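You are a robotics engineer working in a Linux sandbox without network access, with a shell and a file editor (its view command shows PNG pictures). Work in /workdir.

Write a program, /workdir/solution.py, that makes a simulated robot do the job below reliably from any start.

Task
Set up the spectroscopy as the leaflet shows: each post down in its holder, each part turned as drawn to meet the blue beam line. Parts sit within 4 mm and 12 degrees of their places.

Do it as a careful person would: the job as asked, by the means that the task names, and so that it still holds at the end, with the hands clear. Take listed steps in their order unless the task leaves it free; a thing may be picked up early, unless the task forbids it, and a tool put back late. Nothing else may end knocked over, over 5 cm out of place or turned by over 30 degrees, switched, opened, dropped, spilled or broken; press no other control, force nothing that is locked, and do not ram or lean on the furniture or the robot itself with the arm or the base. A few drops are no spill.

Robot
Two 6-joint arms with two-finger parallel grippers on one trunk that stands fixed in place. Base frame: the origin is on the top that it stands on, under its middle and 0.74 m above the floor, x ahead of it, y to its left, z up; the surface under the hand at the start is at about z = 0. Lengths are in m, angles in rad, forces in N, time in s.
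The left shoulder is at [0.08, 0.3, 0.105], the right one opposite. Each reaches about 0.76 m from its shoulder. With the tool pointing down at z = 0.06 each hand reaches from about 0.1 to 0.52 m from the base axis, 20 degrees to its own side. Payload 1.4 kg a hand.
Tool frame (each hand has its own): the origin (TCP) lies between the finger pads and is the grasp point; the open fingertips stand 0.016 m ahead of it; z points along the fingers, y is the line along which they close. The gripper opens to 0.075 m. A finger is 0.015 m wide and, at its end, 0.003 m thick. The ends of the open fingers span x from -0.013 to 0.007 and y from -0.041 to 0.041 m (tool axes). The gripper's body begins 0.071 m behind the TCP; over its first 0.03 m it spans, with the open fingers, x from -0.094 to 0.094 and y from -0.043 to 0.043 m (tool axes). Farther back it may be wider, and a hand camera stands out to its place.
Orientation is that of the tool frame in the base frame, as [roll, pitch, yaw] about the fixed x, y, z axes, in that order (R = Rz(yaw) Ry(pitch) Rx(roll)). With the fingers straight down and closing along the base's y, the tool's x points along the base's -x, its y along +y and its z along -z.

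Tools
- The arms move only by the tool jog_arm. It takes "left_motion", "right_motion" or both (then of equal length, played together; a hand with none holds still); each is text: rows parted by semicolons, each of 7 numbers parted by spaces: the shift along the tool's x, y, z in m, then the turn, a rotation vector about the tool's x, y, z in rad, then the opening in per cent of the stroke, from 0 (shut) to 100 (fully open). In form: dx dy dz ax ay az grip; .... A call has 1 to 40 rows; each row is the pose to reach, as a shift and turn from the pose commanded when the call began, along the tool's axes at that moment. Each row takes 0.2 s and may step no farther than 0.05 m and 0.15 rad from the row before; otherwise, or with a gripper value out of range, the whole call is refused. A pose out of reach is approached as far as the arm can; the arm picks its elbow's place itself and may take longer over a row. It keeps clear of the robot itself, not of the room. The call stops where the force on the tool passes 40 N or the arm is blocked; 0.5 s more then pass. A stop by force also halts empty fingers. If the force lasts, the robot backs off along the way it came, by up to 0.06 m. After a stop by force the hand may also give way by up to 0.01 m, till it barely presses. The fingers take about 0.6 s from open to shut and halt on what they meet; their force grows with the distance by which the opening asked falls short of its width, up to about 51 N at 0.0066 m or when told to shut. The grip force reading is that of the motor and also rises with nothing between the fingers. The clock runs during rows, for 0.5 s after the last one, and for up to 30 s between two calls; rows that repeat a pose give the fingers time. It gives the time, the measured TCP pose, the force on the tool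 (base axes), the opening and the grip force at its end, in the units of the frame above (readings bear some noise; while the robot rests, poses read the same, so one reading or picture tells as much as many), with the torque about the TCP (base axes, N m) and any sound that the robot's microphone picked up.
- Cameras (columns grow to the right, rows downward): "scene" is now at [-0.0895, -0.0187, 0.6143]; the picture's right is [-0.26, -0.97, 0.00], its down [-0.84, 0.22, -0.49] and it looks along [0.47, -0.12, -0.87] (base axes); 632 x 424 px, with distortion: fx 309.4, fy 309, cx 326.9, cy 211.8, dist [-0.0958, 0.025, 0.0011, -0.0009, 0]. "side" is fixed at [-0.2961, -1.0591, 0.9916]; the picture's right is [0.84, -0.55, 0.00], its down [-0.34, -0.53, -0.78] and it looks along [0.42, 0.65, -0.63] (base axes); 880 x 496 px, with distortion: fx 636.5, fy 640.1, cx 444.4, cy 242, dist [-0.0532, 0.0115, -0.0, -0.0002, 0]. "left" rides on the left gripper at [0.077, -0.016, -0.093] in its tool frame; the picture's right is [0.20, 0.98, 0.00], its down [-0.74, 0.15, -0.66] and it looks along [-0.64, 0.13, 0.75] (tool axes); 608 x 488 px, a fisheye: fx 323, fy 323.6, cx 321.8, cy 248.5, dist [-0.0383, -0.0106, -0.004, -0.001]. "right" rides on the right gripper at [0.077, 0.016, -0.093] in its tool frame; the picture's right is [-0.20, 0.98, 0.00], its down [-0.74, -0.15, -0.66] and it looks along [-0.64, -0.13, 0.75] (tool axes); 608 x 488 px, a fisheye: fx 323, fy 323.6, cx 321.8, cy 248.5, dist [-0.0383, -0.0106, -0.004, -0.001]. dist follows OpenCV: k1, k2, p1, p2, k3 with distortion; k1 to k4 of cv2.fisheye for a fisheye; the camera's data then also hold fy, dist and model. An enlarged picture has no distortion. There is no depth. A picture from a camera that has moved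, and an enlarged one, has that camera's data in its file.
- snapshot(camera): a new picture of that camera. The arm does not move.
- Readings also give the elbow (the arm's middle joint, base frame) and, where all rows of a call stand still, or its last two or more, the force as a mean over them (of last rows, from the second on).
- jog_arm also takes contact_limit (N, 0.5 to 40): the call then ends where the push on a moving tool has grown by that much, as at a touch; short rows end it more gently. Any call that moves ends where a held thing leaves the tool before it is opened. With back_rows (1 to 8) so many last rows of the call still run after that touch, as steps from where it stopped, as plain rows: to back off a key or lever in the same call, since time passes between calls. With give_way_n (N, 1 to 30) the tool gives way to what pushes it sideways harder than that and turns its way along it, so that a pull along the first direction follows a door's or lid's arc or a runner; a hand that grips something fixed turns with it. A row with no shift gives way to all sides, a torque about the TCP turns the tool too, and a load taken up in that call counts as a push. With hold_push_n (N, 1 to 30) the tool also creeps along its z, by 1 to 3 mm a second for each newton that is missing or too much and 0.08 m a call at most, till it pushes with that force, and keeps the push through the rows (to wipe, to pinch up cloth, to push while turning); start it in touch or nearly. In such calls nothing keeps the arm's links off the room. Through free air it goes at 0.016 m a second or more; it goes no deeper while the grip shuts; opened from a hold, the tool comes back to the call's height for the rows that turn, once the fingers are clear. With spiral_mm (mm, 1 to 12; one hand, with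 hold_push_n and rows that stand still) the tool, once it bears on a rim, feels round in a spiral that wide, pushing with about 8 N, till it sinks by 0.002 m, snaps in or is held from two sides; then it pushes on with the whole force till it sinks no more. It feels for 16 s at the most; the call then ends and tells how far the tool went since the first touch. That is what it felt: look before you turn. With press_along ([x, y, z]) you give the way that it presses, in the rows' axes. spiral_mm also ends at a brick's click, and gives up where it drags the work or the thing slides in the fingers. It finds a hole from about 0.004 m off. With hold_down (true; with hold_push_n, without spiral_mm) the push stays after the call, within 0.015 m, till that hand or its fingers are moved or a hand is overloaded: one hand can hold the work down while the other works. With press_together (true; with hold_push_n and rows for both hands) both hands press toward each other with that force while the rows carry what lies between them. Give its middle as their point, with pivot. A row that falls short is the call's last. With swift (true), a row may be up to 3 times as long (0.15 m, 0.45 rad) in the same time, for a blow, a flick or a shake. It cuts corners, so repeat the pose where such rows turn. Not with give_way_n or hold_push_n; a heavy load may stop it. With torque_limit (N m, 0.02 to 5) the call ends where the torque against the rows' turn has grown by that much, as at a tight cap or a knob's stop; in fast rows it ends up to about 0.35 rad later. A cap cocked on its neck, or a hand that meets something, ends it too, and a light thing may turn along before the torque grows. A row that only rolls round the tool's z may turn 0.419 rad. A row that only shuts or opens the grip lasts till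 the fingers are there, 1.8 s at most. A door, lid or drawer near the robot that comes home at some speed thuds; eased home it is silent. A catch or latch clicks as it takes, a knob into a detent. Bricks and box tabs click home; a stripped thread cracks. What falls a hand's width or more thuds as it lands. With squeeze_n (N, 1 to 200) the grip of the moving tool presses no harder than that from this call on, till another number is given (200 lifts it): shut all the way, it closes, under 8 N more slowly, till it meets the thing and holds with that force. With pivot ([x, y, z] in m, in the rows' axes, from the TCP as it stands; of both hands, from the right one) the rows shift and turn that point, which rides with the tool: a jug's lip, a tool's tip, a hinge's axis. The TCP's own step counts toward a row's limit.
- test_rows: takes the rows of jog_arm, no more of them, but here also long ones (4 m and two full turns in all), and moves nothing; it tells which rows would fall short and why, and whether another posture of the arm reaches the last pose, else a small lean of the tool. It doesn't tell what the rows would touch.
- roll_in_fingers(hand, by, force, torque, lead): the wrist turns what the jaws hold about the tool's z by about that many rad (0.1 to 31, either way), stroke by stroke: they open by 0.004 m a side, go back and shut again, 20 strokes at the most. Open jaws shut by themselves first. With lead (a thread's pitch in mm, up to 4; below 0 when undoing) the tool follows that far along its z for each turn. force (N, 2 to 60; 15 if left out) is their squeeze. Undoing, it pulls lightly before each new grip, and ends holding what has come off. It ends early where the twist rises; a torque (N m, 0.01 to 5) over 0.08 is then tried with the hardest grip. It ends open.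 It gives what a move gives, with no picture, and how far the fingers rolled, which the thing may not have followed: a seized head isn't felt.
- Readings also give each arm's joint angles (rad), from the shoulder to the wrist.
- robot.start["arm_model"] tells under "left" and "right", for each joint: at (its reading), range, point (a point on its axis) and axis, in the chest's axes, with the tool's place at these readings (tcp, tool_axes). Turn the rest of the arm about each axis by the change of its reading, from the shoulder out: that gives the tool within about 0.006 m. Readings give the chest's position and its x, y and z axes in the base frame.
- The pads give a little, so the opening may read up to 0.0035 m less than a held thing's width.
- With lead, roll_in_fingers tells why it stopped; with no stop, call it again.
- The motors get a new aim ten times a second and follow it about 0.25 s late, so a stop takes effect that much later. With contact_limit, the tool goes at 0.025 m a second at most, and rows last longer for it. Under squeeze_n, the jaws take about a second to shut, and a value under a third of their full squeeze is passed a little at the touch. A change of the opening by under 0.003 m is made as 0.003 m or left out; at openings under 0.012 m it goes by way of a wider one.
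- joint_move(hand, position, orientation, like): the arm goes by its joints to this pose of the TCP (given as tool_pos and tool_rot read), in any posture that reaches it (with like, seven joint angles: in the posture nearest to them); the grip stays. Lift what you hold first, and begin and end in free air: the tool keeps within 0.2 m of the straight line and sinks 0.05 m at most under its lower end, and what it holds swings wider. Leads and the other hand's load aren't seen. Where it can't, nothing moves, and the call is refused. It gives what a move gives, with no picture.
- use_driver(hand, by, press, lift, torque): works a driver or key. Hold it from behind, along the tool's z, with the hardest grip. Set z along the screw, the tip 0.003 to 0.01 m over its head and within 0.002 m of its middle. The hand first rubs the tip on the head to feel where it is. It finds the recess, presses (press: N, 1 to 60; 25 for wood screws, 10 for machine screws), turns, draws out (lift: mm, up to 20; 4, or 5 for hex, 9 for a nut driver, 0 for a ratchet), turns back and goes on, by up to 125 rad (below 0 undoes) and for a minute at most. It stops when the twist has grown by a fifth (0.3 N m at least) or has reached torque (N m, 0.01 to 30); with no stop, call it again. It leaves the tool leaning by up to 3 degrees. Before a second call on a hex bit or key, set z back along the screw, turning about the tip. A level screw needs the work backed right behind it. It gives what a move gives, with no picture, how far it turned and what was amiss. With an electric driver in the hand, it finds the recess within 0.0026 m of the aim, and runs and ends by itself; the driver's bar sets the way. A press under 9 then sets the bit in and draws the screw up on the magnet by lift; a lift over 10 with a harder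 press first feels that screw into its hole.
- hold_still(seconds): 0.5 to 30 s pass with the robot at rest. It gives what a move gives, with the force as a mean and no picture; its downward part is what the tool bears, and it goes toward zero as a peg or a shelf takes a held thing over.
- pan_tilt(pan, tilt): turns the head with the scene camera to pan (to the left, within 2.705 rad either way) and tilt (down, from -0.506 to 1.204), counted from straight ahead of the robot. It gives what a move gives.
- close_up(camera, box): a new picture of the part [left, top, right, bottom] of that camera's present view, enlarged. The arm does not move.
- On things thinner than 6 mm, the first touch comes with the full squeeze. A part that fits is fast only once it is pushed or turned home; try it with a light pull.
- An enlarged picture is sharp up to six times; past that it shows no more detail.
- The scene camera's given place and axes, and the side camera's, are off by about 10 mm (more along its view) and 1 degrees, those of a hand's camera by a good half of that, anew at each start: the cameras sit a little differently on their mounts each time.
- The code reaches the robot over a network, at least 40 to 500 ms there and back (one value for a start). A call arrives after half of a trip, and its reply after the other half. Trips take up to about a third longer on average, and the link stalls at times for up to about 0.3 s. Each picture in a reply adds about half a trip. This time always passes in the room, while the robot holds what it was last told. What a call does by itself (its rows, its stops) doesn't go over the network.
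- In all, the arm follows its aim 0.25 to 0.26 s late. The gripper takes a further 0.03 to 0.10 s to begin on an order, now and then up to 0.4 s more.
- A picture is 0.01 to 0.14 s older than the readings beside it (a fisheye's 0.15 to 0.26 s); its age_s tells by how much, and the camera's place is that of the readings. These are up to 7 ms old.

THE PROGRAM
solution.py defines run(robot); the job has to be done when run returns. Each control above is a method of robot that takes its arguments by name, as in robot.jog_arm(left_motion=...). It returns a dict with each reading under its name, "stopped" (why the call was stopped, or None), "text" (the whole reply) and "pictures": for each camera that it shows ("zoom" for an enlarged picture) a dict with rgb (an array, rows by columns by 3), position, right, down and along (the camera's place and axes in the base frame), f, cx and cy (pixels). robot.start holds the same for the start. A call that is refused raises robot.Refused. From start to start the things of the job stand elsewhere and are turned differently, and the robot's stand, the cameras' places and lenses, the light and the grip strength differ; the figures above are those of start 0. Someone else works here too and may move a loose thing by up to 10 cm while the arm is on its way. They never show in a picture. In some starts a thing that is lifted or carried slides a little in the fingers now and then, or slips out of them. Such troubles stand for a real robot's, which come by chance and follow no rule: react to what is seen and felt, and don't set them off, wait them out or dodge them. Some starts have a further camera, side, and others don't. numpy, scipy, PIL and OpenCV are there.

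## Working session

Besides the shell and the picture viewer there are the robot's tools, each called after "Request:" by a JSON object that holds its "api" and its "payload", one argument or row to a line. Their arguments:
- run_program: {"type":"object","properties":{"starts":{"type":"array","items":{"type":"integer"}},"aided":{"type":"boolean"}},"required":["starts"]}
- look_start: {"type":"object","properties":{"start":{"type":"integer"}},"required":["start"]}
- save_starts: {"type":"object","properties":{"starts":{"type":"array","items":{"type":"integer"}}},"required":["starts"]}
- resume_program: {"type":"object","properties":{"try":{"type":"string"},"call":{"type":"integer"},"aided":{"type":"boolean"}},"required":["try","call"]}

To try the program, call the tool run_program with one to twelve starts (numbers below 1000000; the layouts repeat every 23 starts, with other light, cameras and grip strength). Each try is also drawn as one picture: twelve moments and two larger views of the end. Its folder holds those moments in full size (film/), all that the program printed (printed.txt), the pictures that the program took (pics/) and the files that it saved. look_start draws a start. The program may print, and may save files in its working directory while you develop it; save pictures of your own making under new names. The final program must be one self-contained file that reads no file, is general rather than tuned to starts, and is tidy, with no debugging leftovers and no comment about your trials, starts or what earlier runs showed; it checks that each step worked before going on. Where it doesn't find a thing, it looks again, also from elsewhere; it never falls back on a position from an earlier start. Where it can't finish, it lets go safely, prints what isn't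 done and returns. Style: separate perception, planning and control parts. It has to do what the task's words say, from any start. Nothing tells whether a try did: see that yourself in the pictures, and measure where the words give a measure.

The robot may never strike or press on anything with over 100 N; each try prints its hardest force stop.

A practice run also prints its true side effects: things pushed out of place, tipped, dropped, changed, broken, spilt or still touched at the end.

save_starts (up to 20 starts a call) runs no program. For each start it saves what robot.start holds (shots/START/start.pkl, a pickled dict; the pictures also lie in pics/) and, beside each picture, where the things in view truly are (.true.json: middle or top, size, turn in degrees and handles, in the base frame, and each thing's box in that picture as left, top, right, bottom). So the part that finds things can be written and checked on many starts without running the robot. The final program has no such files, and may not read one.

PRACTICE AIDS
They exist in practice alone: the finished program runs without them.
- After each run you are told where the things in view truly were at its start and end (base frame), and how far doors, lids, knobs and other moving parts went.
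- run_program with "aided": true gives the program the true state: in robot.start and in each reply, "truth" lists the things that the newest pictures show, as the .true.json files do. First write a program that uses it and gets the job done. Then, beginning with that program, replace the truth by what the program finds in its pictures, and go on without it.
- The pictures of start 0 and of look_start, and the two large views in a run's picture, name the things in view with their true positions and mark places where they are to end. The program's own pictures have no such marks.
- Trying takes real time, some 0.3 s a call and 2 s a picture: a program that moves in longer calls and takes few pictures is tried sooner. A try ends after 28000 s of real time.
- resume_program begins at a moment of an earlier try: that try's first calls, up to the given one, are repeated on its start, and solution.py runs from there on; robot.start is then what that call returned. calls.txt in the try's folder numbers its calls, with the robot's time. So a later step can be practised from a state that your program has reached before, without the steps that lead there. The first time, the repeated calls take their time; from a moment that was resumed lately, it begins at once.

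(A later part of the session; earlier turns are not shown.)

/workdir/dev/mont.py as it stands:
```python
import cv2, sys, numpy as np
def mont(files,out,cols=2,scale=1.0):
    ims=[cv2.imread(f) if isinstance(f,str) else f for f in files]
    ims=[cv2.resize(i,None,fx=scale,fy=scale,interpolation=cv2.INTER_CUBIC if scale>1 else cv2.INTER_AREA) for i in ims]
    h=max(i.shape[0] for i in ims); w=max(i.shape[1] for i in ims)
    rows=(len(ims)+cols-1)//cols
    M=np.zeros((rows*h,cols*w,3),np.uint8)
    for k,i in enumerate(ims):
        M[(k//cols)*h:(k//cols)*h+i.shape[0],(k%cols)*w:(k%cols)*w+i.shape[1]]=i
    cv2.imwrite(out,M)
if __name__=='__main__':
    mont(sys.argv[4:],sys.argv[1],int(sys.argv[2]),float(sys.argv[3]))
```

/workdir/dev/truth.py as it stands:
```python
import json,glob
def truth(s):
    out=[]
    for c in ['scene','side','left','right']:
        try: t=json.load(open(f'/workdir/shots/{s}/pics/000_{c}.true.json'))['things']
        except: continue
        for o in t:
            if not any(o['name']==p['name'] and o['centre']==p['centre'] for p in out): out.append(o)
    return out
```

Request:
{"api": "run_program", "payload": {
  "starts": [2]
}}

```text
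start 2: the program ran to its end; ended at 18 s after 9 calls; force stops 0; side effects: none; picture: runs/005_start2/film.png
truly, at the start (base frame, m): spectroscopy breadboard middle [0.249, 0.017, 0.028], turned -13.0 degrees; cell cradle middle [0.388, 0.346, 0.036], turned -170.0 degrees; red mirror middle [0.277, 0.239, 0.041], turned 149.0 degrees; cube table middle [0.557, 0.27, 0.035], turned 131.0 degrees; red mirror middle [0.347, -0.137, 0.023], turned -58.0 degrees; green detector middle [0.265, -0.385, 0.053], turned 117.0 degrees; blue collimator middle [0.466, 0.121, 0.046], turned 153.0 degrees; gold waveplate middle [0.313, 0.416, 0.048], turned 58.0 degrees; black iris middle [0.521, -0.265, 0.051], turned 54.0 degrees; red mirror middle [0.534, -0.429, 0.022], turned 112.0 degrees; polarising cube middle [0.454, -0.099, 0.01], turned -177.0 degrees; vapour cell middle [0.18, -0.248, 0.013], turned 54.0 degrees; heater jacket middle [0.534, -0.325, 0.016], turned 15.0 degrees; optics stand middle [0.383, 0.267, 0.013], turned -82.0 degrees; optics stand middle [0.408, -0.267, 0.013], turned -90.0 degrees; cell rest middle [0.29, -0.275, 0.007], turned -90.0 degrees
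truly, at the end (base frame, m): spectroscopy breadboard middle [0.249, 0.017, 0.028], turned -13.0 degrees; cell cradle middle [0.388, 0.346, 0.036], turned -170.0 degrees; red mirror middle [0.277, 0.239, 0.041], turned 149.0 degrees; cube table middle [0.557, 0.27, 0.035], turned 131.0 degrees; red mirror middle [0.347, -0.137, 0.023], turned -58.0 degrees; green detector middle [0.265, -0.385, 0.053], turned 117.0 degrees; blue collimator middle [0.466, 0.121, 0.046], turned 153.0 degrees; gold waveplate middle [0.313, 0.416, 0.048], turned 58.0 degrees; black iris middle [0.521, -0.265, 0.051], turned 54.0 degrees; red mirror middle [0.534, -0.429, 0.022], turned 112.0 degrees; polarising cube middle [0.454, -0.099, 0.01], turned -177.0 degrees; vapour cell middle [0.18, -0.248, 0.013], turned 54.0 degrees; heater jacket middle [0.534, -0.325, 0.016], turned 15.0 degrees; optics stand middle [0.383, 0.267, 0.013], turned -82.0 degrees; cell rest middle [0.29, -0.275, 0.007], turned -90.0 degrees; optics stand middle [0.408, -0.267, 0.013], turned -90.0 degrees
: [2.7, -0.2, 0.6]
left_moment: [-0.01, 0.05, 0.0]
left_width: 0.0382
left_grasp_force: 0.1
left_joint angles: [0.106, 0.387, 0.0, 1.279, 1.506, 1.559, -0.876]
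left_elbow: [0.179, 0.2869, 0.349]
right_tool_pos: [0.3984, -0.295, 0.1208]
right_tool_rot: [3.128, -0.021, -3.122]
right_force: [-0.4, 0.1, 0.8]
right_moment: [0.0, 0.0, 0.0]
right_width: 0.0749
right_grasp_force: 0.1
right_joint angles: [0.009, 0.454, 0.0, 1.286, 1.422, 1.557, -0.01]
right_elbow: [0.1961, -0.299, 0.3421]
chest position: [-0.0001, -0.0, 0.1049]
chest axes: [[1.0, 0.0, 0.0], [0.0, 1.0, 0.0], [0.0, 0.0, 1.0]]
head pan, tilt: [0.3, 0.902]
>> joint_move {'hand': 'right', 'position': [0.3, -0.3, 0.16], 'orientation': [3.14, 0, 3.14]} real 0.60 [] None
time: 8.7
left_tool_pos: [0.3952, 0.296, 0.1459]
left_tool_rot: [-3.109, -0.01, 2.159]
left_force: [2.9, -0.2, 1.1]
left_moment: [-0.04, 0.02, -0.01]
left_width: 0.0382
left_grasp_force: 0.1
left_joint angles: [0.106, 0.387, 0.0, 1.279, 1.506, 1.559, -0.876]
left_elbow: [0.179, 0.2869, 0.349]
right_tool_pos: [0.3028, -0.2972, 0.1605]
right_tool_rot: [3.131, 0.007, -3.133]
right_force: [1.6, -0.4, 1.8]
right_moment: [0.04, -0.01, 0.02]
right_width: 0.0749
right_grasp_force: 0.1
right_joint angles: [0.005, 0.058, 0.0, 1.625, 1.452, 1.56, -0.003]
right_elbow: [0.0949, -0.3, 0.3691]
chest position: [-0.0001, -0.0, 0.1049]
chest axes: [[1.0, 0.0, 0.0], [0.0, 1.0, 0.0], [0.0, 0.0, 1.0]]
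head pan, tilt: [0.3, 0.902]
>> jog_arm {'right_motion': '0 0 0 0 0 0 0;0 0 0 0 0 0 0;0 0 0 0 0 0 0;0 0 0 0 0 0 0;0 0 0 0 0 0 0;0 0 0 0 0 0 0;0 0 0 0 0 0 0;0 0 0 0 0 0 0;0 0 0 0 0 0 0;0 0 0  real 3.91 [] None
time: 17.8
left_tool_pos: [0.395, 0.2957, 0.146]
left_tool_rot: [-3.108, -0.01, 2.157]
left_force: [3.0, -0.1, 0.7]
left_mean force: [2.66, -0.05, 1.01]
left_moment: [0.0, 0.06, 0.01]
left_width: 0.0382
left_grasp_force: 0.0
left_joint angles: [0.108, 0.387, 0.0, 1.281, 1.506, 1.559, -0.876]
left_elbow: [0.1791, 0.2869, 0.35]
right_tool_pos: [0.302, -0.2985, 0.1602]
right_tool_rot: [3.133, 0.004, -3.138]
right_force: [0.7, 0.2, 0.2]
right_mean force: [0.92, 0.36, 0.41]
right_moment: [0.06, 0.01, 0.0]
right_width: 0.0
right_grasp_force: 42.4
right_joint angles: [0.002, 0.056, 0.0, 1.627, 1.454, 1.562, -0.003]
right_elbow: [0.0949, -0.3, 0.3691]
right joints allow a turn about the tool's z of: [2.094, -2.094]
chest position: [-0.0001, -0.0, 0.1049]
chest axes: [[1.0, 0.0, 0.0], [0.0, 1.0, 0.0], [0.0, 0.0, 1.0]]
head pan, tilt: [0.3, 0.902]
0.06138753890991211
```

```bash
cd /workdir; grep -v -E "chest|elbow|^right_" runs/005_start2/printed.txt | head -75; ls runs/005_start2/pics
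```

```text
/workdir/runs/005_start2 2 3.13.15 (main, Aug  5 2026, 12:25:43) [GCC 15.3.0]
>> jog_arm {'left_motion': '0 0 -0.02 0 0 0 100; 0 0 -0.04 0 0 0 100'} real 0.50 [] None
time: 1.0
left_tool_pos: [0.3945, 0.2951, 0.1498]
left_tool_rot: [-3.131, -0.011, -3.138]
left_force: [-2.7, 0.6, -1.9]
left_moment: [0.0, -0.06, 0.02]
left_width: 0.0749
left_grasp_force: 0.0
left_joint angles: [0.007, 0.442, 0.0, 1.187, 1.524, 1.56, 0.012]
left hand out of reach, approached as far as the arm can: row 2 (row 2: joint 4 at its end (1 is at the shoulder); short by 0.006 m and 0.0 rad)
left joints allow a turn about the tool's z of: [2.094, -2.094]
head pan, tilt: [-0.01, 0.984]
>> jog_arm {'left_motion': '0 0 0 0 0 0.100000 50;0 0 0 0 0 0.200000 50;0 0 0 0 0 0.300000 50;0 0 0 0 0 0.400000 50;0 0 0 0 0 0.500000 50;0 0 0 0 0 0.600000 50;0 real 1.21 [] None
time: 3.7
left_tool_pos: [0.3956, 0.2963, 0.1462]
left_tool_rot: [-3.11, -0.01, 2.159]
left_force: [5.4, 0.1, 3.2]
left_moment: [-0.02, 0.05, 0.05]
left_width: 0.0382
left_grasp_force: 0.2
left_joint angles: [0.106, 0.389, 0.0, 1.278, 1.506, 1.56, -0.876]
left joints allow a turn about the tool's z of: [1.047, -3.142]
head pan, tilt: [-0.01, 0.984]
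>> hold_still {'seconds': 1} real 0.67 [] None
time: 5.4
left_tool_pos: [0.3953, 0.2961, 0.1459]
left_tool_rot: [-3.109, -0.01, 2.159]
left_force: [2.4, -0.8, 1.4]
left_mean force: [3.23, 0.02, 1.15]
left_moment: [-0.01, 0.01, 0.03]
left_width: 0.0382
left_grasp_force: 0.2
left_joint angles: [0.106, 0.389, 0.0, 1.278, 1.506, 1.559, -0.876]
head pan, tilt: [-0.01, 0.984]
>> test_rows {'left_motion': '0 0 -0.2 0 0 0 100'} real 0.32 [] None
left hand would fall short: row 1 (row 1: joint 4 at its end (1 is at the shoulder); short by 0.192 m and 0.0 rad; no clear posture reaches the last pose from here)
>> snapshot {'camera': 'left'} real 0.87 ['left'] None
taken
>> close_up {'camera': 'left', 'box': [200, 100, 400, 300]} real 0.62 ['zoom'] None
2.66 times; it has an f, cx and cy of its own
>> pan_tilt {'pan': 0.3, 'tilt': 0.9} real 0.61 [] None
time: 7.5
left_tool_pos: [0.3953, 0.296, 0.1459]
left_tool_rot: [-3.109, -0.01, 2.159]
left_force: [2.7, -0.2, 0.6]
left_moment: [-0.01, 0.05, 0.0]
left_width: 0.0382
left_grasp_force: 0.1
left_joint angles: [0.106, 0.387, 0.0, 1.279, 1.506, 1.559, -0.876]
head pan, tilt: [0.3, 0.902]
>> joint_move {'hand': 'right', 'position': [0.3, -0.3, 0.16], 'orientation': [3.14, 0, 3.14]} real 0.60 [] None
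time: 8.7
left_tool_pos: [0.3952, 0.296, 0.1459]
left_tool_rot: [-3.109, -0.01, 2.159]
left_force: [2.9, -0.2, 1.1]
left_moment: [-0.04, 0.02, -0.01]
left_width: 0.0382
left_grasp_force: 0.1
left_joint angles: [0.106, 0.387, 0.0, 1.279, 1.506, 1.559, -0.876]
head pan, tilt: [0.3, 0.902]
>> jog_arm {'right_motion': '0 0 0 0 0 0 0;0 0 0 0 0 0 0;0 0 0 0 0 0 0;0 0 0 0 0 0 0;0 0 0 0 0 0 0;0 0 0 0 0 0 0;0 0 0 0 0 0 0;0 0 0 0 0 0 0;0 0 0 0 0 0 0;0 0 0  real 3.91 [] None
time: 17.8
left_tool_pos: [0.395, 0.2957, 0.146]
left_tool_rot: [-3.108, -0.01, 2.157]
left_force: [3.0, -0.1, 0.7]
left_mean force: [2.66, -0.05, 1.01]
left_moment: [0.0, 0.06, 0.01]
left_width: 0.0382
left_grasp_force: 0.0
left_joint angles: [0.108, 0.387, 0.0, 1.281, 1.506, 1.559, -0.876]
right joints allow a turn about the tool's z of: [2.094, -2.094]
head pan, tilt: [0.3, 0.902]
0.06138753890991211
000_left.json
000_left.png
000_right.json
000_right.png
000_scene.json
000_scene.png
000_side.json
000_side.png
006_left.json
006_left.png
007_zoom.json
007_zoom.png
```

```bash
cd /workdir; mkdir -p src; cat > src/geom.py <<'E'
import numpy as np
import cv2
from scipy.spatial.transform import Rotation
#--
# ======================================================================
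# Geometry: poses are 4 x 4 matrices, lengths in m, angles in rad
# ======================================================================

MM = 0.001
X, Y, Z = np.eye(3)


def unit(v):
    v = np.asarray(v, float)
    return v / (np.linalg.norm(v, axis=-1, keepdims=True) + 1e-12)


def turn(vector):
    """Rotation matrix of a rotation vector."""
    return cv2.Rodrigues(np.asarray(vector, float).reshape(3, 1))[0]


def turn_vector(rotation):
    return Rotation.from_matrix(rotation[:3, :3]).as_rotvec()


def turn_between(a, b):
    """Smallest rotation that takes direction a to direction b."""
    axis = np.cross(a, b)
    if np.linalg.norm(axis) < 1e-9 and np.dot(a, b) < 0:
        return turn(np.pi * unit(np.cross(a, X if abs(a[0]) < 0.9 else Y)))
    return turn(unit(axis) * np.arctan2(np.linalg.norm(axis), np.dot(a, b)))


def angle_between(a, b):
    return float(np.arctan2(np.linalg.norm(np.cross(a, b)), np.dot(a, b)))


def wrap(angle, period=2 * np.pi):
    return (angle + period / 2) % period - period / 2


def pose(position=(0, 0, 0), rotation=None):
    result = np.eye(4)
    result[:3, 3] = position
    if rotation is not None:
        result[:3, :3] = rotation
    return result


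def inverse(p):
    return pose(-p[:3, :3].T @ p[:3, 3], p[:3, :3].T)


def apply(p, points):
    return np.asarray(points) @ p[:3, :3].T + p[:3, 3]


def shifted(p, shift):
    return pose(p[:3, 3] + shift, p[:3, :3])


def turned_about(p, point, rotation):
    """Pose p, turned about a point of the frame that it is given in."""
    return pose(point + rotation @ (p[:3, 3] - point), rotation @ p[:3, :3])


def heading(p):
    return float(np.arctan2(p[1, 0], p[0, 0]))


def gap(a, b):
    """Distance and angle between two poses."""
    return (float(np.linalg.norm(a[:3, 3] - b[:3, 3])),
            float(np.linalg.norm(turn_vector(a[:3, :3].T @ b[:3, :3]))))


def blend(a, b, share):
    return pose(a[:3, 3] + share * (b[:3, 3] - a[:3, 3]),
                a[:3, :3] @ turn(share * turn_vector(a[:3, :3].T @ b[:3, :3])))
E
cat > dev/cam0.py <<'E'
import numpy as np, cv2
def project(p, P):
    R=np.array([p['right'],p['down'],p['along']]); c=(np.atleast_2d(P)-p['position'])@R.T
    x,y=c[:,0]/c[:,2],c[:,1]/c[:,2]; r2=x*x+y*y
    m=p.get('model')
    if m=='fisheye':
        r=np.sqrt(r2)+1e-12; t=np.arctan2(np.hypot(c[:,0],c[:,1]),c[:,2]); k=p['dist']; s=t*(1+k[0]*t**2+k[1]*t**4+k[2]*t**6+k[3]*t**8)/r; x,y=x*s,y*s
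    elif m=='radial':
        k=p['dist']; s=1+k[0]*r2+k[1]*r2**2; x,y=x*s+2*k[2]*x*y+k[3]*(r2+2*x*x),y*s+k[2]*(r2+2*y*y)+2*k[3]*x*y
    return np.c_[x*p['f']+p['cx'],y*p.get('fy',p['f'])+p['cy']]
E
cat > solution.py <<'E'
import sys; sys.path[:0]=['/workdir/dev','/workdir/src']
import numpy as np, cv2, pickle
from cam0 import project
def run(robot):
    robot.joint_move(hand='left',position=[0.06,0.50,0.17],orientation=[3.14,0,3.14+1.57])
    r=robot.joint_move(hand='right',position=[0.06,-0.50,0.17],orientation=[3.14,0,3.14-1.57])
    out=[]
    for cam in ['scene','side']:
        r=robot.snapshot(camera=cam); p=r['pictures'][cam]; out.append((cam,'all',p,r['truth']))
        for o in r['truth']:
            if 'stand' in o['name'] or 'board' in o['name'] or 'leaf' in o['name']: continue
            u,v=project(p,o['centre'])[0]; w,h=(52,35) if cam=='scene' else (72,41)
            try: z=robot.close_up(camera=cam,box=[int(u-w),int(v-h),int(u+w),int(v+h)])['pictures']['zoom']
            except robot.Refused as e: print(e); continue
            out.append((cam,o['name'],z,o))
    pickle.dump(out,open('z.pkl','wb'))
E
```

```text
(no output)
```

Request:
{"api": "run_program", "payload": {
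  "starts": [22,11],
  "aided": true
}}

```text
start 22: the program ran to its end; ended at 8 s after 30 calls; force stops 0; side effects: none; picture: runs/006_start22/film.png
truly, at the start (base frame, m): spectroscopy breadboard middle [0.257, 0.019, 0.028], turned 1.0 degrees; cell cradle middle [0.304, 0.379, 0.036], turned 44.0 degrees; red mirror middle [0.167, 0.221, 0.022], turned 149.0 degrees; cube table middle [0.37, 0.19, 0.039], turned -90.0 degrees; red mirror middle [0.571, -0.39, 0.022], turned 111.0 degrees; green detector middle [0.147, -0.227, 0.053], turned -15.0 degrees; blue collimator middle [0.398, 0.389, 0.046], turned 174.0 degrees; gold waveplate middle [0.386, 0.334, 0.048], turned -26.0 degrees; black iris middle [0.101, -0.174, 0.051], turned -102.0 degrees; red mirror middle [0.41, -0.167, 0.022], turned -173.0 degrees; polarising cube middle [0.543, -0.311, 0.01], turned -104.0 degrees; vapour cell middle [0.234, -0.41, 0.013], turned 175.0 degrees; heater jacket middle [0.363, -0.436, 0.016], turned -22.0 degrees; optics stand middle [0.375, 0.235, 0.013], turned -90.0 degrees; cell rest middle [0.29, -0.325, 0.007], turned -90.0 degrees; optics stand middle [0.408, -0.317, 0.013], turned -90.0 degrees
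truly, at the end (base frame, m): spectroscopy breadboard middle [0.257, 0.019, 0.028], turned 1.0 degrees; cell cradle middle [0.304, 0.379, 0.036], turned 44.0 degrees; red mirror middle [0.167, 0.221, 0.022], turned 149.0 degrees; cube table middle [0.37, 0.19, 0.039], turned -90.0 degrees; red mirror middle [0.571, -0.39, 0.022], turned 111.0 degrees; green detector middle [0.147, -0.227, 0.053], turned -15.0 degrees; blue collimator middle [0.398, 0.389, 0.046], turned 174.0 degrees; gold waveplate middle [0.386, 0.334, 0.048], turned -26.0 degrees; black iris middle [0.101, -0.174, 0.051], turned -102.0 degrees; red mirror middle [0.41, -0.167, 0.022], turned -173.0 degrees; polarising cube middle [0.543, -0.311, 0.01], turned -104.0 degrees; vapour cell middle [0.234, -0.41, 0.013], turned 175.0 degrees; heater jacket middle [0.363, -0.436, 0.016], turned -22.0 degrees; cell rest middle [0.29, -0.325, 0.007], turned -90.0 degrees; optics stand middle [0.408, -0.317, 0.013], turned -90.0 degrees; optics stand middle [0.375, 0.235, 0.013], turned -90.0 degrees

start 11: the program ran to its end; ended at 11 s after 30 calls; force stops 0; side effects: none; picture: runs/006_start11/film.png
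truly, at the start (base frame, m): spectroscopy breadboard middle [0.296, -0.033, 0.028], turned -3.0 degrees; cell cradle middle [0.168, 0.238, 0.036], turned 36.0 degrees; red mirror middle [0.189, 0.35, 0.022], turned 169.0 degrees; cube table middle [0.397, 0.347, 0.035], turned 166.0 degrees; red mirror middle [0.19, -0.241, 0.022], turned 103.0 degrees; green detector middle [0.476, -0.196, 0.053], turned 58.0 degrees; blue collimator middle [0.571, 0.272, 0.046], turned -67.0 degrees; gold waveplate middle [0.332, 0.13, 0.048], turned 179.0 degrees; black iris middle [0.174, -0.327, 0.051], turned 173.0 degrees; red mirror middle [0.197, -0.46, 0.022], turned 4.0 degrees; polarising cube middle [0.534, -0.433, 0.01], turned -9.0 degrees; vapour cell middle [0.36, -0.563, 0.013], turned 96.0 degrees; heater jacket middle [0.366, -0.431, 0.016], turned -15.0 degrees; optics stand middle [0.375, 0.235, 0.013], turned -90.0 degrees; cell rest middle [0.29, -0.325, 0.007], turned -90.0 degrees; optics stand middle [0.408, -0.317, 0.013], turned -90.0 degrees
truly, at the end (base frame, m): spectroscopy breadboard middle [0.296, -0.033, 0.028], turned -3.0 degrees; cell cradle middle [0.168, 0.238, 0.036], turned 36.0 degrees; red mirror middle [0.189, 0.35, 0.022], turned 169.0 degrees; cube table middle [0.397, 0.347, 0.035], turned 166.0 degrees; red mirror middle [0.19, -0.241, 0.022], turned 103.0 degrees; green detector middle [0.476, -0.196, 0.053], turned 58.0 degrees; blue collimator middle [0.571, 0.272, 0.046], turned -67.0 degrees; gold waveplate middle [0.332, 0.13, 0.048], turned 179.0 degrees; black iris middle [0.174, -0.327, 0.051], turned 173.0 degrees; red mirror middle [0.197, -0.46, 0.022], turned 4.0 degrees; polarising cube middle [0.534, -0.433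, 0.01], turned -9.0 degrees; vapour cell middle [0.36, -0.563, 0.013], turned 96.0 degrees; heater jacket middle [0.366, -0.431, 0.016], turned -15.0 degrees; cell rest middle [0.29, -0.325, 0.007], turned -90.0 degrees; optics stand middle [0.408, -0.317, 0.013], turned -90.0 degrees; optics stand middle [0.375, 0.235, 0.013], turned -90.0 degrees
```

```bash
cd /workdir; python3 - <<'E'
import pickle,sys,cv2
sys.path.insert(0,'dev'); from mont import mont
for s in (22,11):
    z=pickle.load(open(f'runs/006_start{s}/z.pkl','rb'))
    ims=[]
    for c,n,p,o in z:
        if n=='all': cv2.imwrite(f'/tmp/all{s}{c}.png',p['rgb'][:,:,::-1]); continue
        im=p['rgb'][:,:,::-1]; h,w=im.shape[:2]
        ims.append(im[max(0,h//2-160):h//2+160,w//2-160:w//2+160].copy())
    print(len(ims), p['rgb'].shape,p['f'])
    mont(ims,f'/tmp/m{s}.png',6,1)
E
```

```text
26 (497, 880, 3) 3832.0
26 (497, 880, 3) 3425.0
```

View /tmp/m22.png

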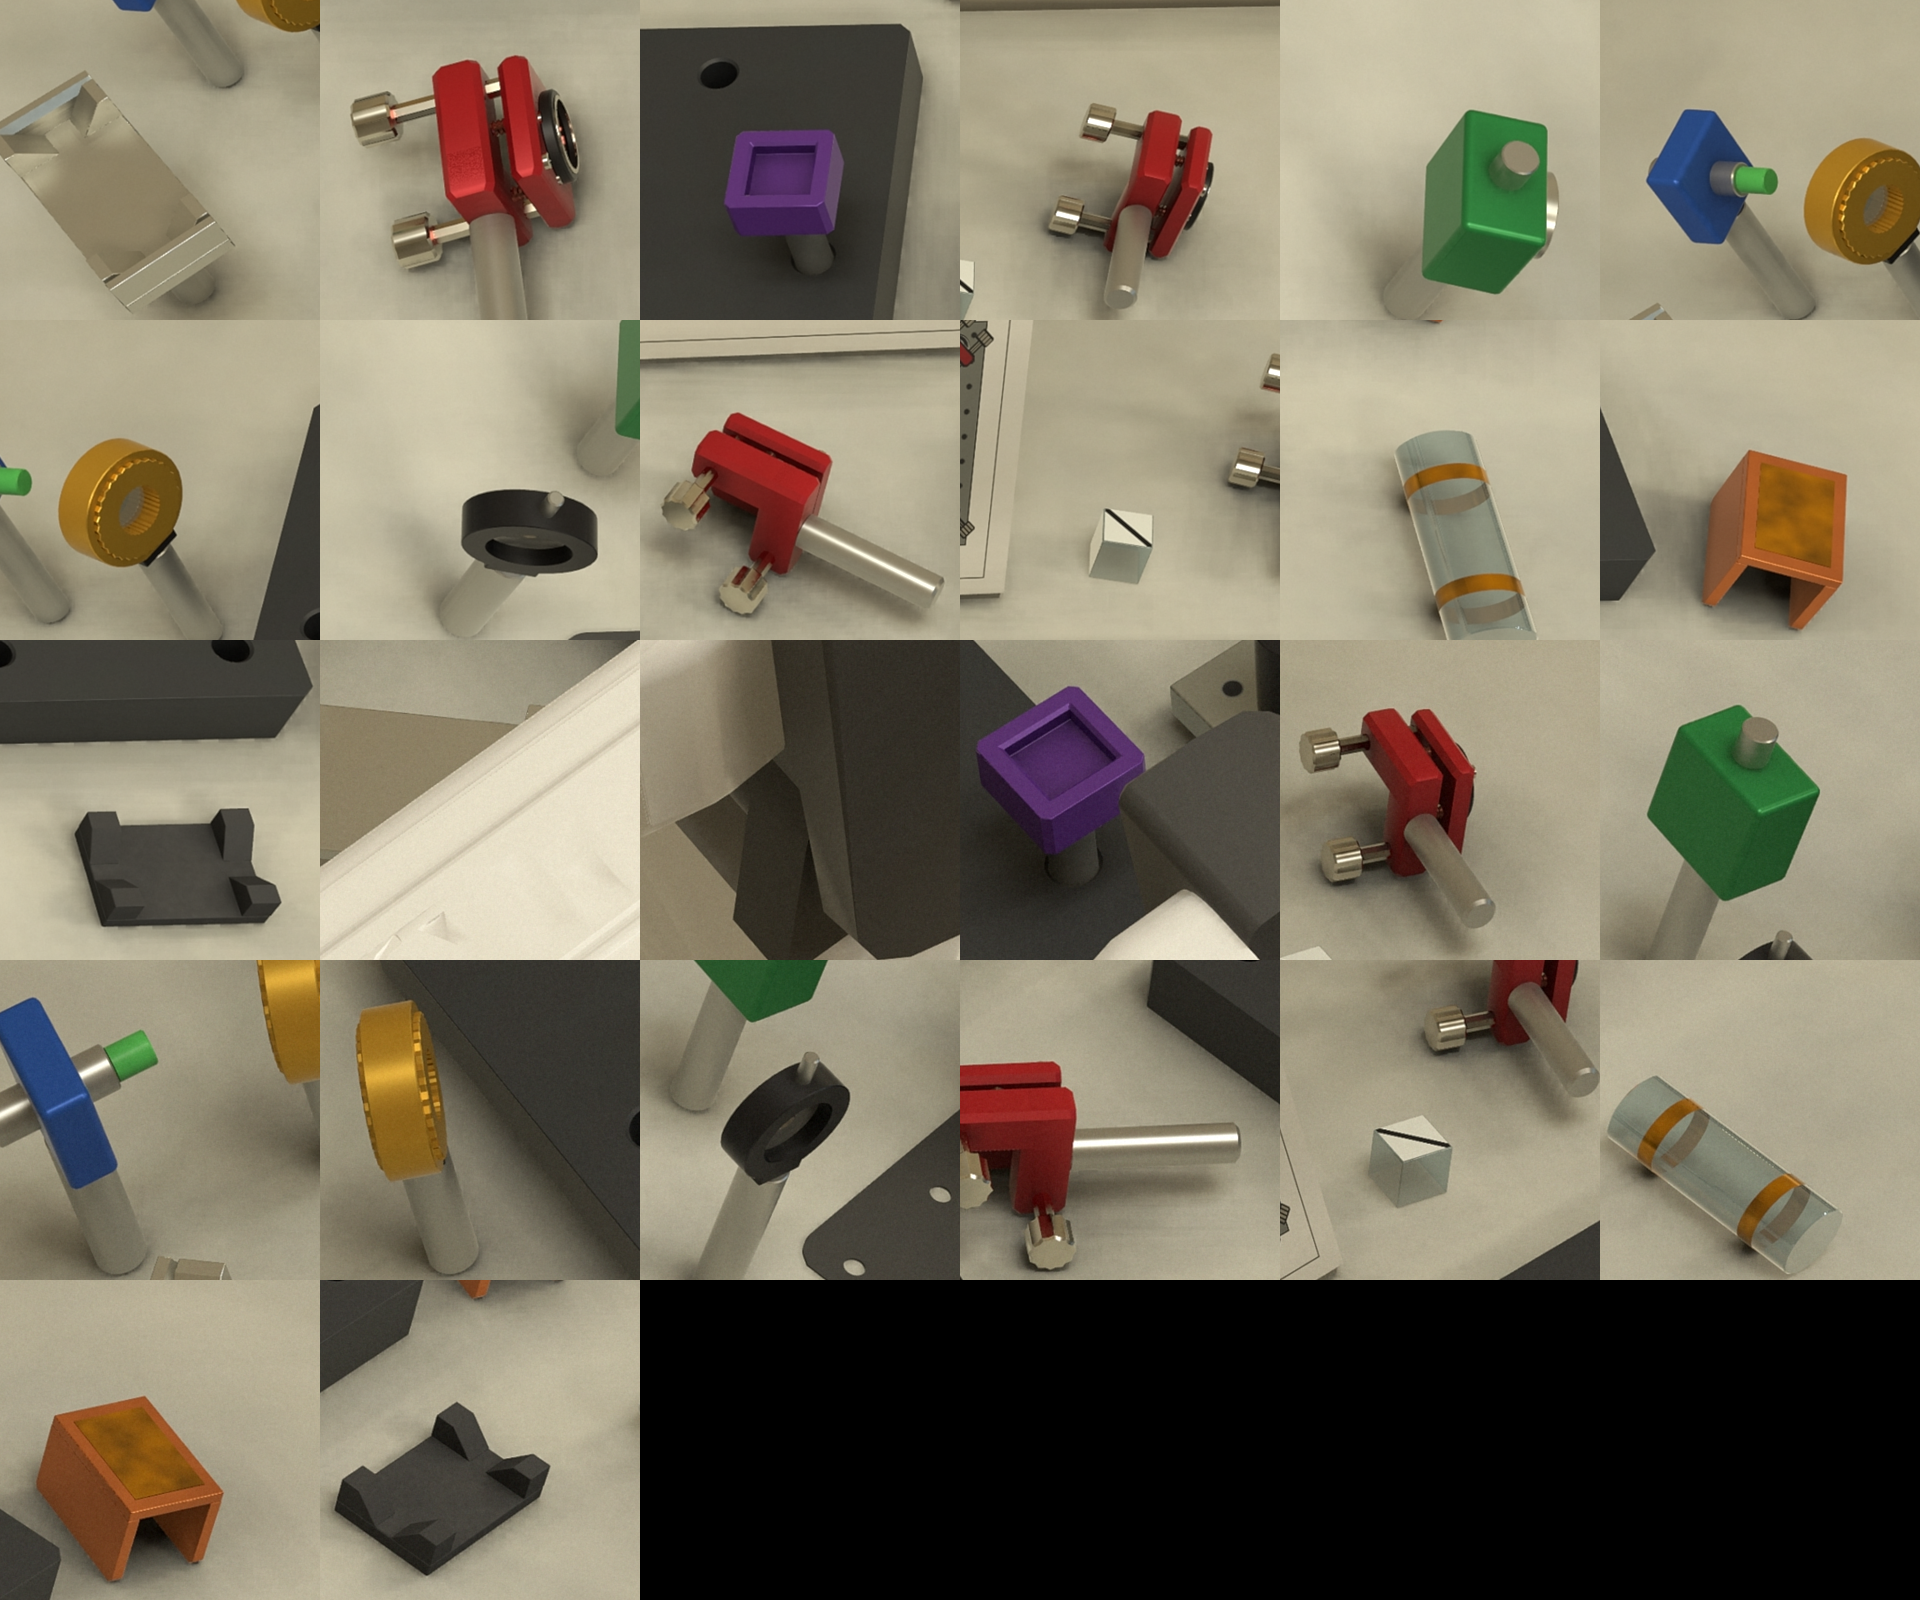

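View /tmp/m11.png

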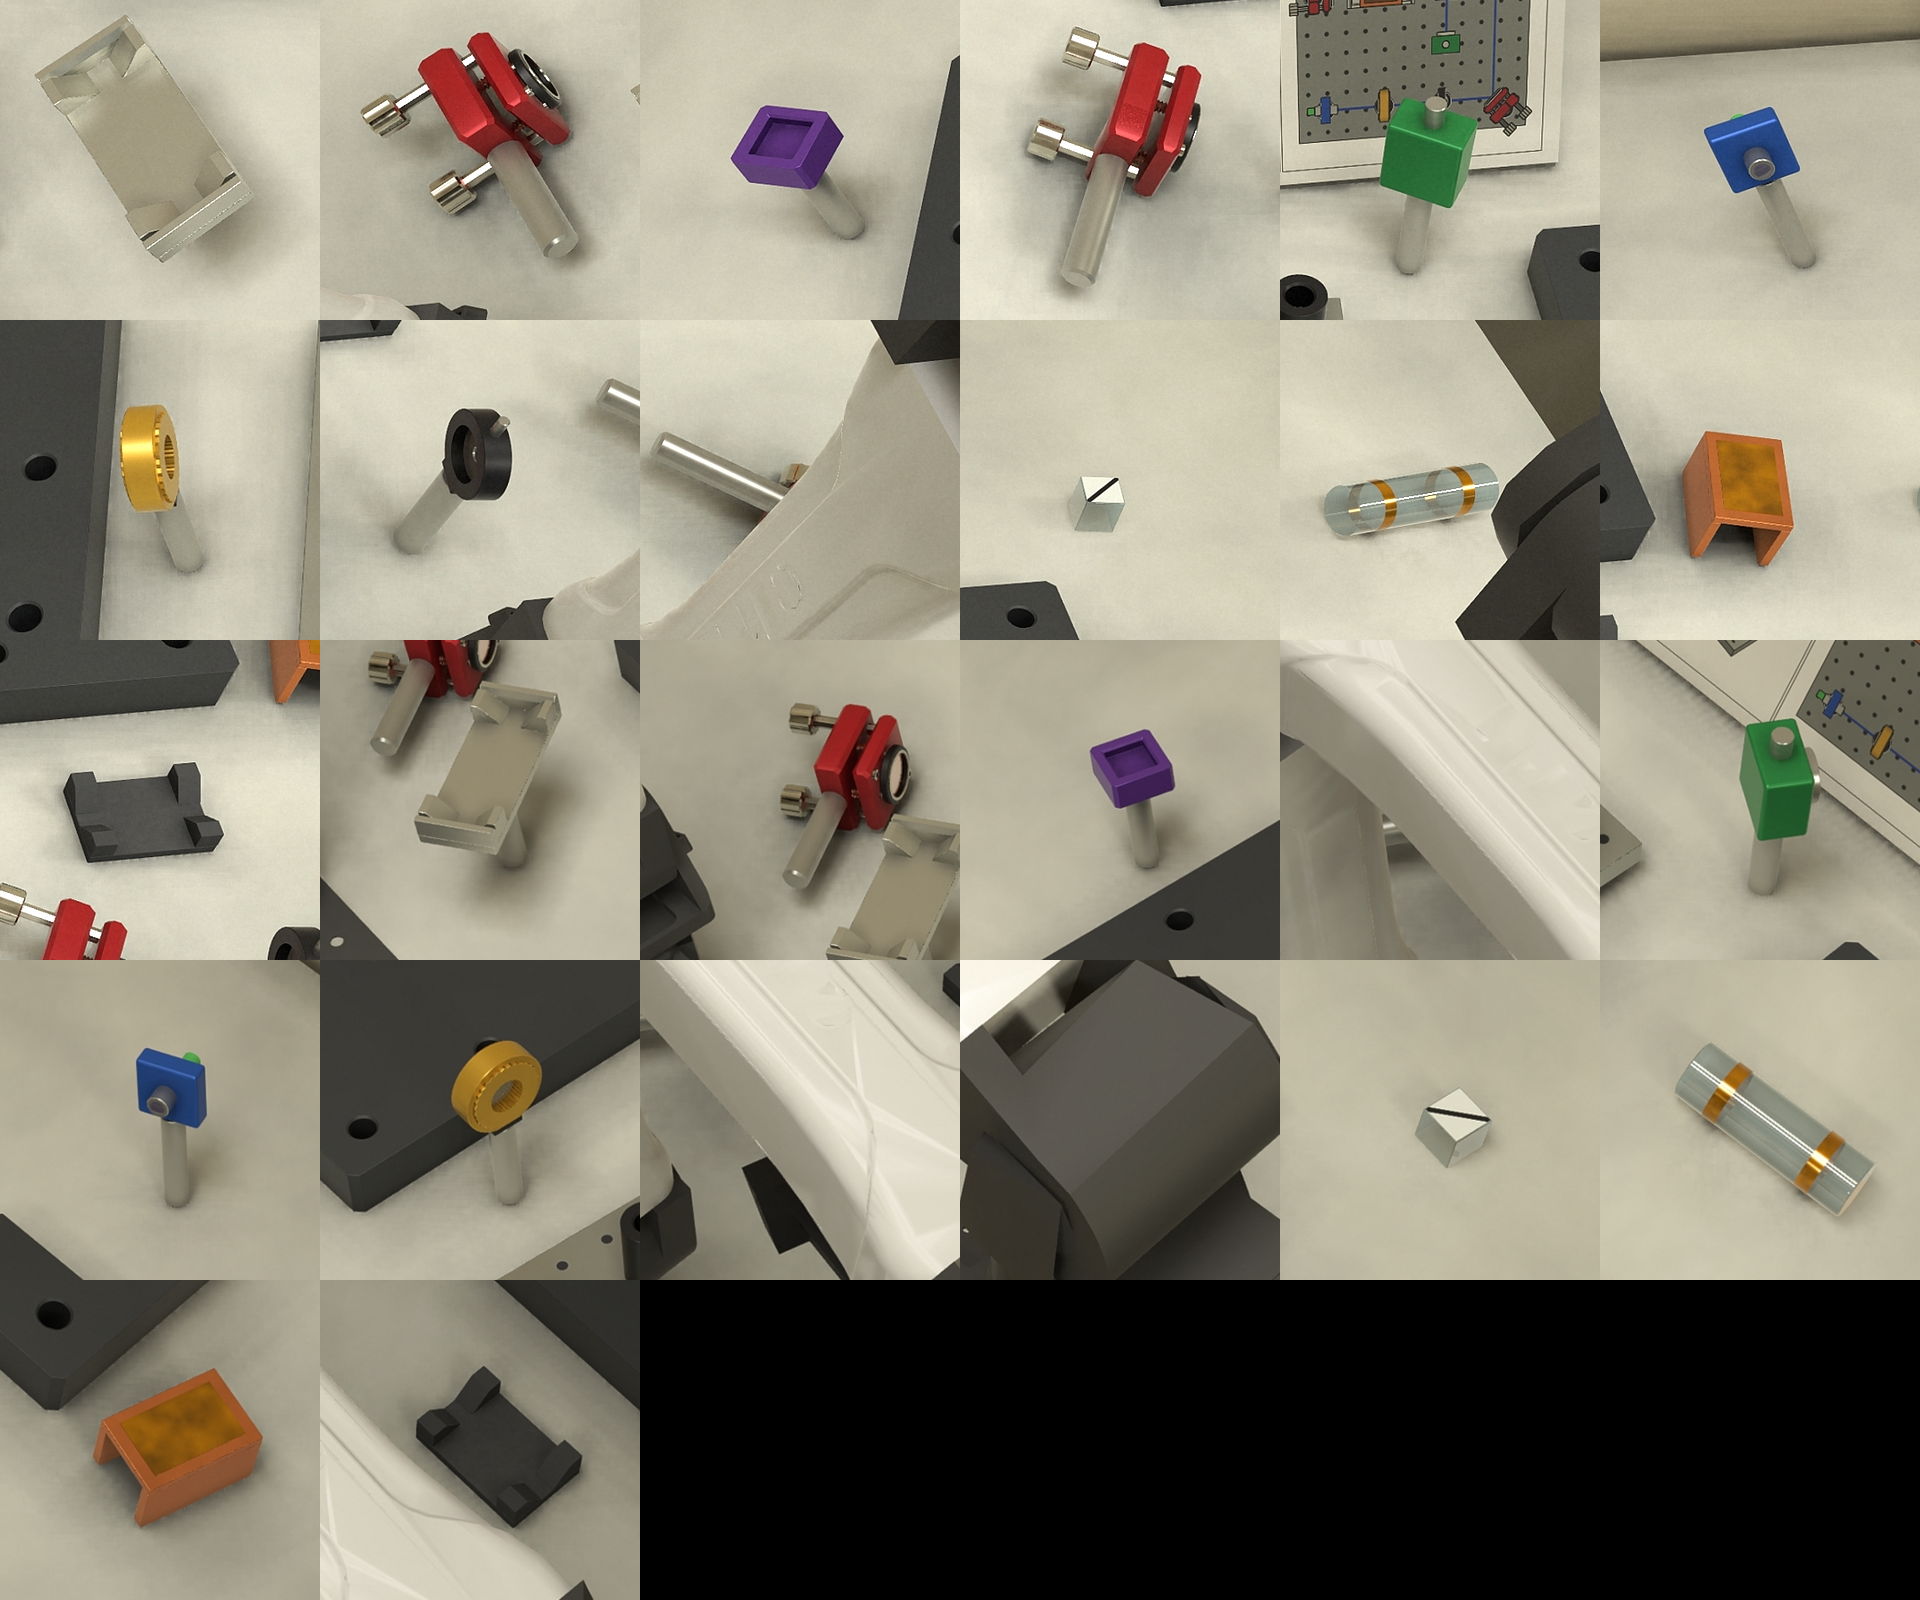

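```bash
cd /workdir
cat > src/kin.py <<'E'
from geom import *
#--
# ======================================================================
# Kinematics of one arm
# ======================================================================

class Chain:
    """Base yaw, three pitch joints, a side joint and a roll; sizes come from the arm model."""

    def __init__(self, model, chest):
        used = [i for i, axis in enumerate(model["axis"]) if np.any(axis)]
        self.used = used
        self.at = np.array(model["at"], float)[used]
        self.limits = np.array(model["range"], float)[used]
        self.points = np.array(model["point"], float)[used] + chest
        self.axes = unit(np.array(model["axis"], float)[used])
        left, _, right = np.linalg.svd(np.array(model["tool_axes"], float).T)
        self.tool = pose(np.array(model["tcp"]) + chest, left @ right)
        self.sense = float(np.sign(self.axes[0, 2]))
        self.base = self.points[0] * (1, 1, 0)
        p, roll_axis = self.points, self.tool[:3, 2]
        wrist = p[5] + roll_axis * np.dot(p[4] - p[5], roll_axis)
        self.shoulder = np.array([np.linalg.norm((p[1] - p[0])[:2]), p[1, 2]])
        self.lengths = [np.linalg.norm(b - a) for a, b in ((p[1], p[2]), (p[2], p[3]), (p[3], wrist))]
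        self.crank = angle_between(p[2] - p[1], p[3] - p[2]) - self.at[2]
        self.wrist_in_tool = apply(inverse(self.tool), wrist)

    def links(self, q):
        """Tool pose, and each joint's point and axis, at the joint angles q."""
        moved, points, axes = np.eye(4), [], []
        for point, axis, angle in zip(self.points, self.axes, q - self.at):
            points.append(apply(moved, point))
            axes.append(moved[:3, :3] @ axis)
            moved = moved @ turned_about(np.eye(4), point, turn(axis * angle))
        return moved @ self.tool, np.array(points), np.array(axes)

    def forward(self, q):
        return self.links(q)[0]

    def solve(self, tools):
        """Joint angles for tool poses (..., 4, 4), and how far they stay inside their ranges."""
        tools = np.asarray(tools)
        along, across = tools[..., :3, 2], tools[..., :3, 0]
        wrist = tools[..., :3, 3] + tools[..., :3, :3] @ self.wrist_in_tool - self.base
        azimuth = np.arctan2(wrist[..., 1], wrist[..., 0])
        out = np.stack([np.cos(azimuth), np.sin(azimuth), 0 * azimuth], -1)
        normal = np.cross(Z, out)
        side = np.arcsin(np.clip((along * normal).sum(-1), -1, 1))
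        pitch = np.arctan2((along * out).sum(-1), along[..., 2]) % (2 * np.pi)
        upper, fore, last = self.lengths
        r = np.hypot(wrist[..., 0], wrist[..., 1]) - last * np.sin(pitch) - self.shoulder[0]
        z = wrist[..., 2] - last * np.cos(pitch) - self.shoulder[1]
        cosine = (r * r + z * z - upper ** 2 - fore ** 2) / (2 * upper * fore)
        bend = np.arccos(np.clip(cosine, -1, 1))
        lift = np.arctan2(r, z) - np.arctan2(fore * np.sin(bend), upper + fore * np.cos(bend))
        unrolled = np.cos(pitch)[..., None] * out - np.sin(pitch)[..., None] * Z
        roll = np.arctan2((np.cross(unrolled, across) * along).sum(-1), (unrolled * across).sum(-1))
        q = np.stack([self.sense * azimuth, lift, bend - self.crank, pitch - lift - bend + self.crank,
                      np.pi / 2 - self.sense * side, self.sense * roll], -1)
        margin = np.minimum(q - self.limits[:, 0], self.limits[:, 1] - q).min(-1)
        return q, np.minimum(margin, np.where(cosine < 1, bend - 0.25, 0.75 - cosine))

    def skeleton(self, q):
        """Shoulder, elbow, wrist joint and wrist centre for joint angles (..., 6)."""
        azimuth = self.sense * q[..., 0]
        out = np.stack([np.cos(azimuth), np.sin(azimuth), 0 * azimuth], -1)
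        points = [self.base + self.shoulder[0] * out + self.shoulder[1] * Z]
        slopes = (q[..., 1], q[..., 1] + q[..., 2] + self.crank, q[..., 1:4].sum(-1))
        for length, slope in zip(self.lengths, slopes):
            points.append(points[-1] + length * (np.sin(slope)[..., None] * out + np.cos(slope)[..., None] * Z))
        return np.stack(points, -2)
E
python3 - <<'E'
import sys,pickle; sys.path.insert(0,'src')
from kin import *
np.set_printoptions(precision=4,suppress=True,linewidth=150)
for s in (0,6,20):
  st=pickle.load(open(f'shots/{s}/start.pkl','rb'))
  for h in ('left','right'):
    c=Chain(st['arm_model'][h],np.array(st['chest position']))
    print(c.base,c.shoulder,np.array(c.lengths),c.crank,c.wrist_in_tool)
    for k in range(2):
        q=np.array([0.3,0.5,1.2,0.9,1.2,0.7])+np.random.randn(6)*.2
        T=c.forward(q); print('   ',c.solve(T)[0]-q, np.abs(c.skeleton(q)[:3]-c.links(q)[1][1:4]).max())
    p=st[h]; Tr=pose(st[h+'_tool_pos'],Rotation.from_euler('xyz',st[h+'_tool_rot']).as_matrix()); C=pose(p['position'],np.array([p['right'],p['down'],p['along']]).T)
    print((inverse(Tr)@C)[:3].ravel())
print(c.limits)
E
```

```text
[0.0601 0.3    0.    ] [0.02   0.1049] [0.264  0.2522 0.074 ] -0.24020765038178293 [-0.044   0.     -0.1663]
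    [-0.0001  0.0001 -0.0003  0.0004  0.0001  0.    ] 4.185791468513944e-05
    [-0.0001  0.0002 -0.0004  0.0003  0.0001  0.0001] 3.9194813681531215e-05Traceback (most recent call last):
  File "<stdin>", line 12, in <module>
KeyError: 'left'
```

```bash
cd /workdir; python3 - <<'E'
import sys,pickle; sys.path.insert(0,'src')
from kin import *
np.set_printoptions(precision=4,suppress=True,linewidth=150)
for s in (0,6,20):
  st=pickle.load(open(f'shots/{s}/start.pkl','rb'))
  for h in ('left','right'):
    c=Chain(st['arm_model'][h],np.array(st['chest position']))
    q=np.array([0.3,0.5,1.2,0.9,1.2,0.7])+np.random.randn(6)*.2
    T=c.forward(q); print('   ',np.abs(c.solve(T)[0]-q).max(), np.abs(c.skeleton(q)[:3]-c.links(q)[1][1:4]).max())
    p=st['pictures'][h]; Tr=pose(st[h+'_tool_pos'],Rotation.from_euler('xyz',st[h+'_tool_rot']).as_matrix()); C=pose(p['position'],np.array([p['right'],p['down'],p['along']]).T)
    print((inverse(Tr)@C)[:3].ravel())
for s in range(26):
  st=pickle.load(open(f'shots/{s}/start.pkl','rb')); P=st['pictures']
  print(s,[(k,P[k]['rgb'].shape[:2],P[k]['f'],P[k]['cx'],P[k]['cy']) for k in P if k!='side'], P['scene']['position']) if s<8 else 0
E
```

```text
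    0.0005725174462156701 3.966221160719985e-05
[ 0.2027 -0.7387 -0.6428  0.0773  0.9793  0.1524  0.1337 -0.0151 -0.0008 -0.6566  0.7543 -0.0936]
    0.00032221332834247995 8.862454388758323e-05
[-0.203  -0.7386 -0.6429  0.0775  0.9792 -0.1542 -0.1321  0.0173 -0.0016 -0.6564  0.7545 -0.0939]
    0.00017823332236122091 7.438922337058007e-05
[ 0.2027 -0.7386 -0.6428  0.0777  0.9792  0.1527  0.1335 -0.0153 -0.0004 -0.6566  0.7543 -0.0935]
    0.0006199110535336505 7.927299156207379e-05
[-0.203  -0.7384 -0.6431  0.0771  0.9792 -0.1536 -0.1328  0.0168 -0.0006 -0.6566  0.7542 -0.0937]
    0.0001492722445650685 6.539615624134854e-05
[ 0.2041 -0.7385 -0.6427  0.0773  0.9789  0.1542  0.1336 -0.0168  0.0005 -0.6564  0.7544 -0.0935]
    0.00014254364070764858 5.974905362127192e-05
[-0.2034 -0.7393 -0.6419  0.0774  0.9791 -0.1531 -0.134   0.0157  0.0007 -0.6558  0.7549 -0.0937]
0 [('scene', (424, 632), 309.4, 326.9, 211.8), ('right', (488, 608), 323.0, 321.8, 248.5), ('left', (488, 608), 323.0, 321.8, 248.5)] [-0.0895 -0.0187  0.6143]
1 [('scene', (424, 632), 344.9, 326.9, 211.8), ('right', (488, 608), 323.0, 321.8, 248.5), ('left', (488, 608), 323.0, 321.8, 248.5)] [-0.0859  0.0077  0.6158]
2 [('scene', (424, 632), 336.6, 326.9, 211.8), ('right', (488, 608), 323.0, 321.8, 248.5), ('left', (488, 608), 323.0, 321.8, 248.5)] [-0.081  -0.0008  0.6202]
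3 [('scene', (424, 632), 279.4, 326.9, 211.8), ('right', (488, 608), 323.0, 321.8, 248.5), ('left', (488, 608), 323.0, 321.8, 248.5)] [-0.0865  0.0135  0.6159]
4 [('scene', (424, 632), 271.9, 326.9, 211.8), ('right', (488, 608), 323.0, 321.8, 248.5), ('left', (488, 608), 323.0, 321.8, 248.5)] [-0.0851  0.0379  0.626 ]
5 [('scene', (424, 632), 325.0, 326.9, 211.8), ('right', (488, 608), 323.0, 321.8, 248.5), ('left', (488, 608), 323.0, 321.8, 248.5)] [-0.0824  0.0043  0.6191]
6 [('scene', (424, 632), 348.7, 326.9, 211.8), ('right', (488, 608), 323.0, 321.8, 248.5), ('left', (488, 608), 323.0, 321.8, 248.5)] [-0.0891 -0.0185  0.6146]
7 [('scene', (424, 632), 337.2, 326.9, 211.8), ('right', (488, 608), 323.0, 321.8, 248.5), ('left', (488, 608), 323.0, 321.8, 248.5)] [-0.0922  0.0381  0.6189]
```

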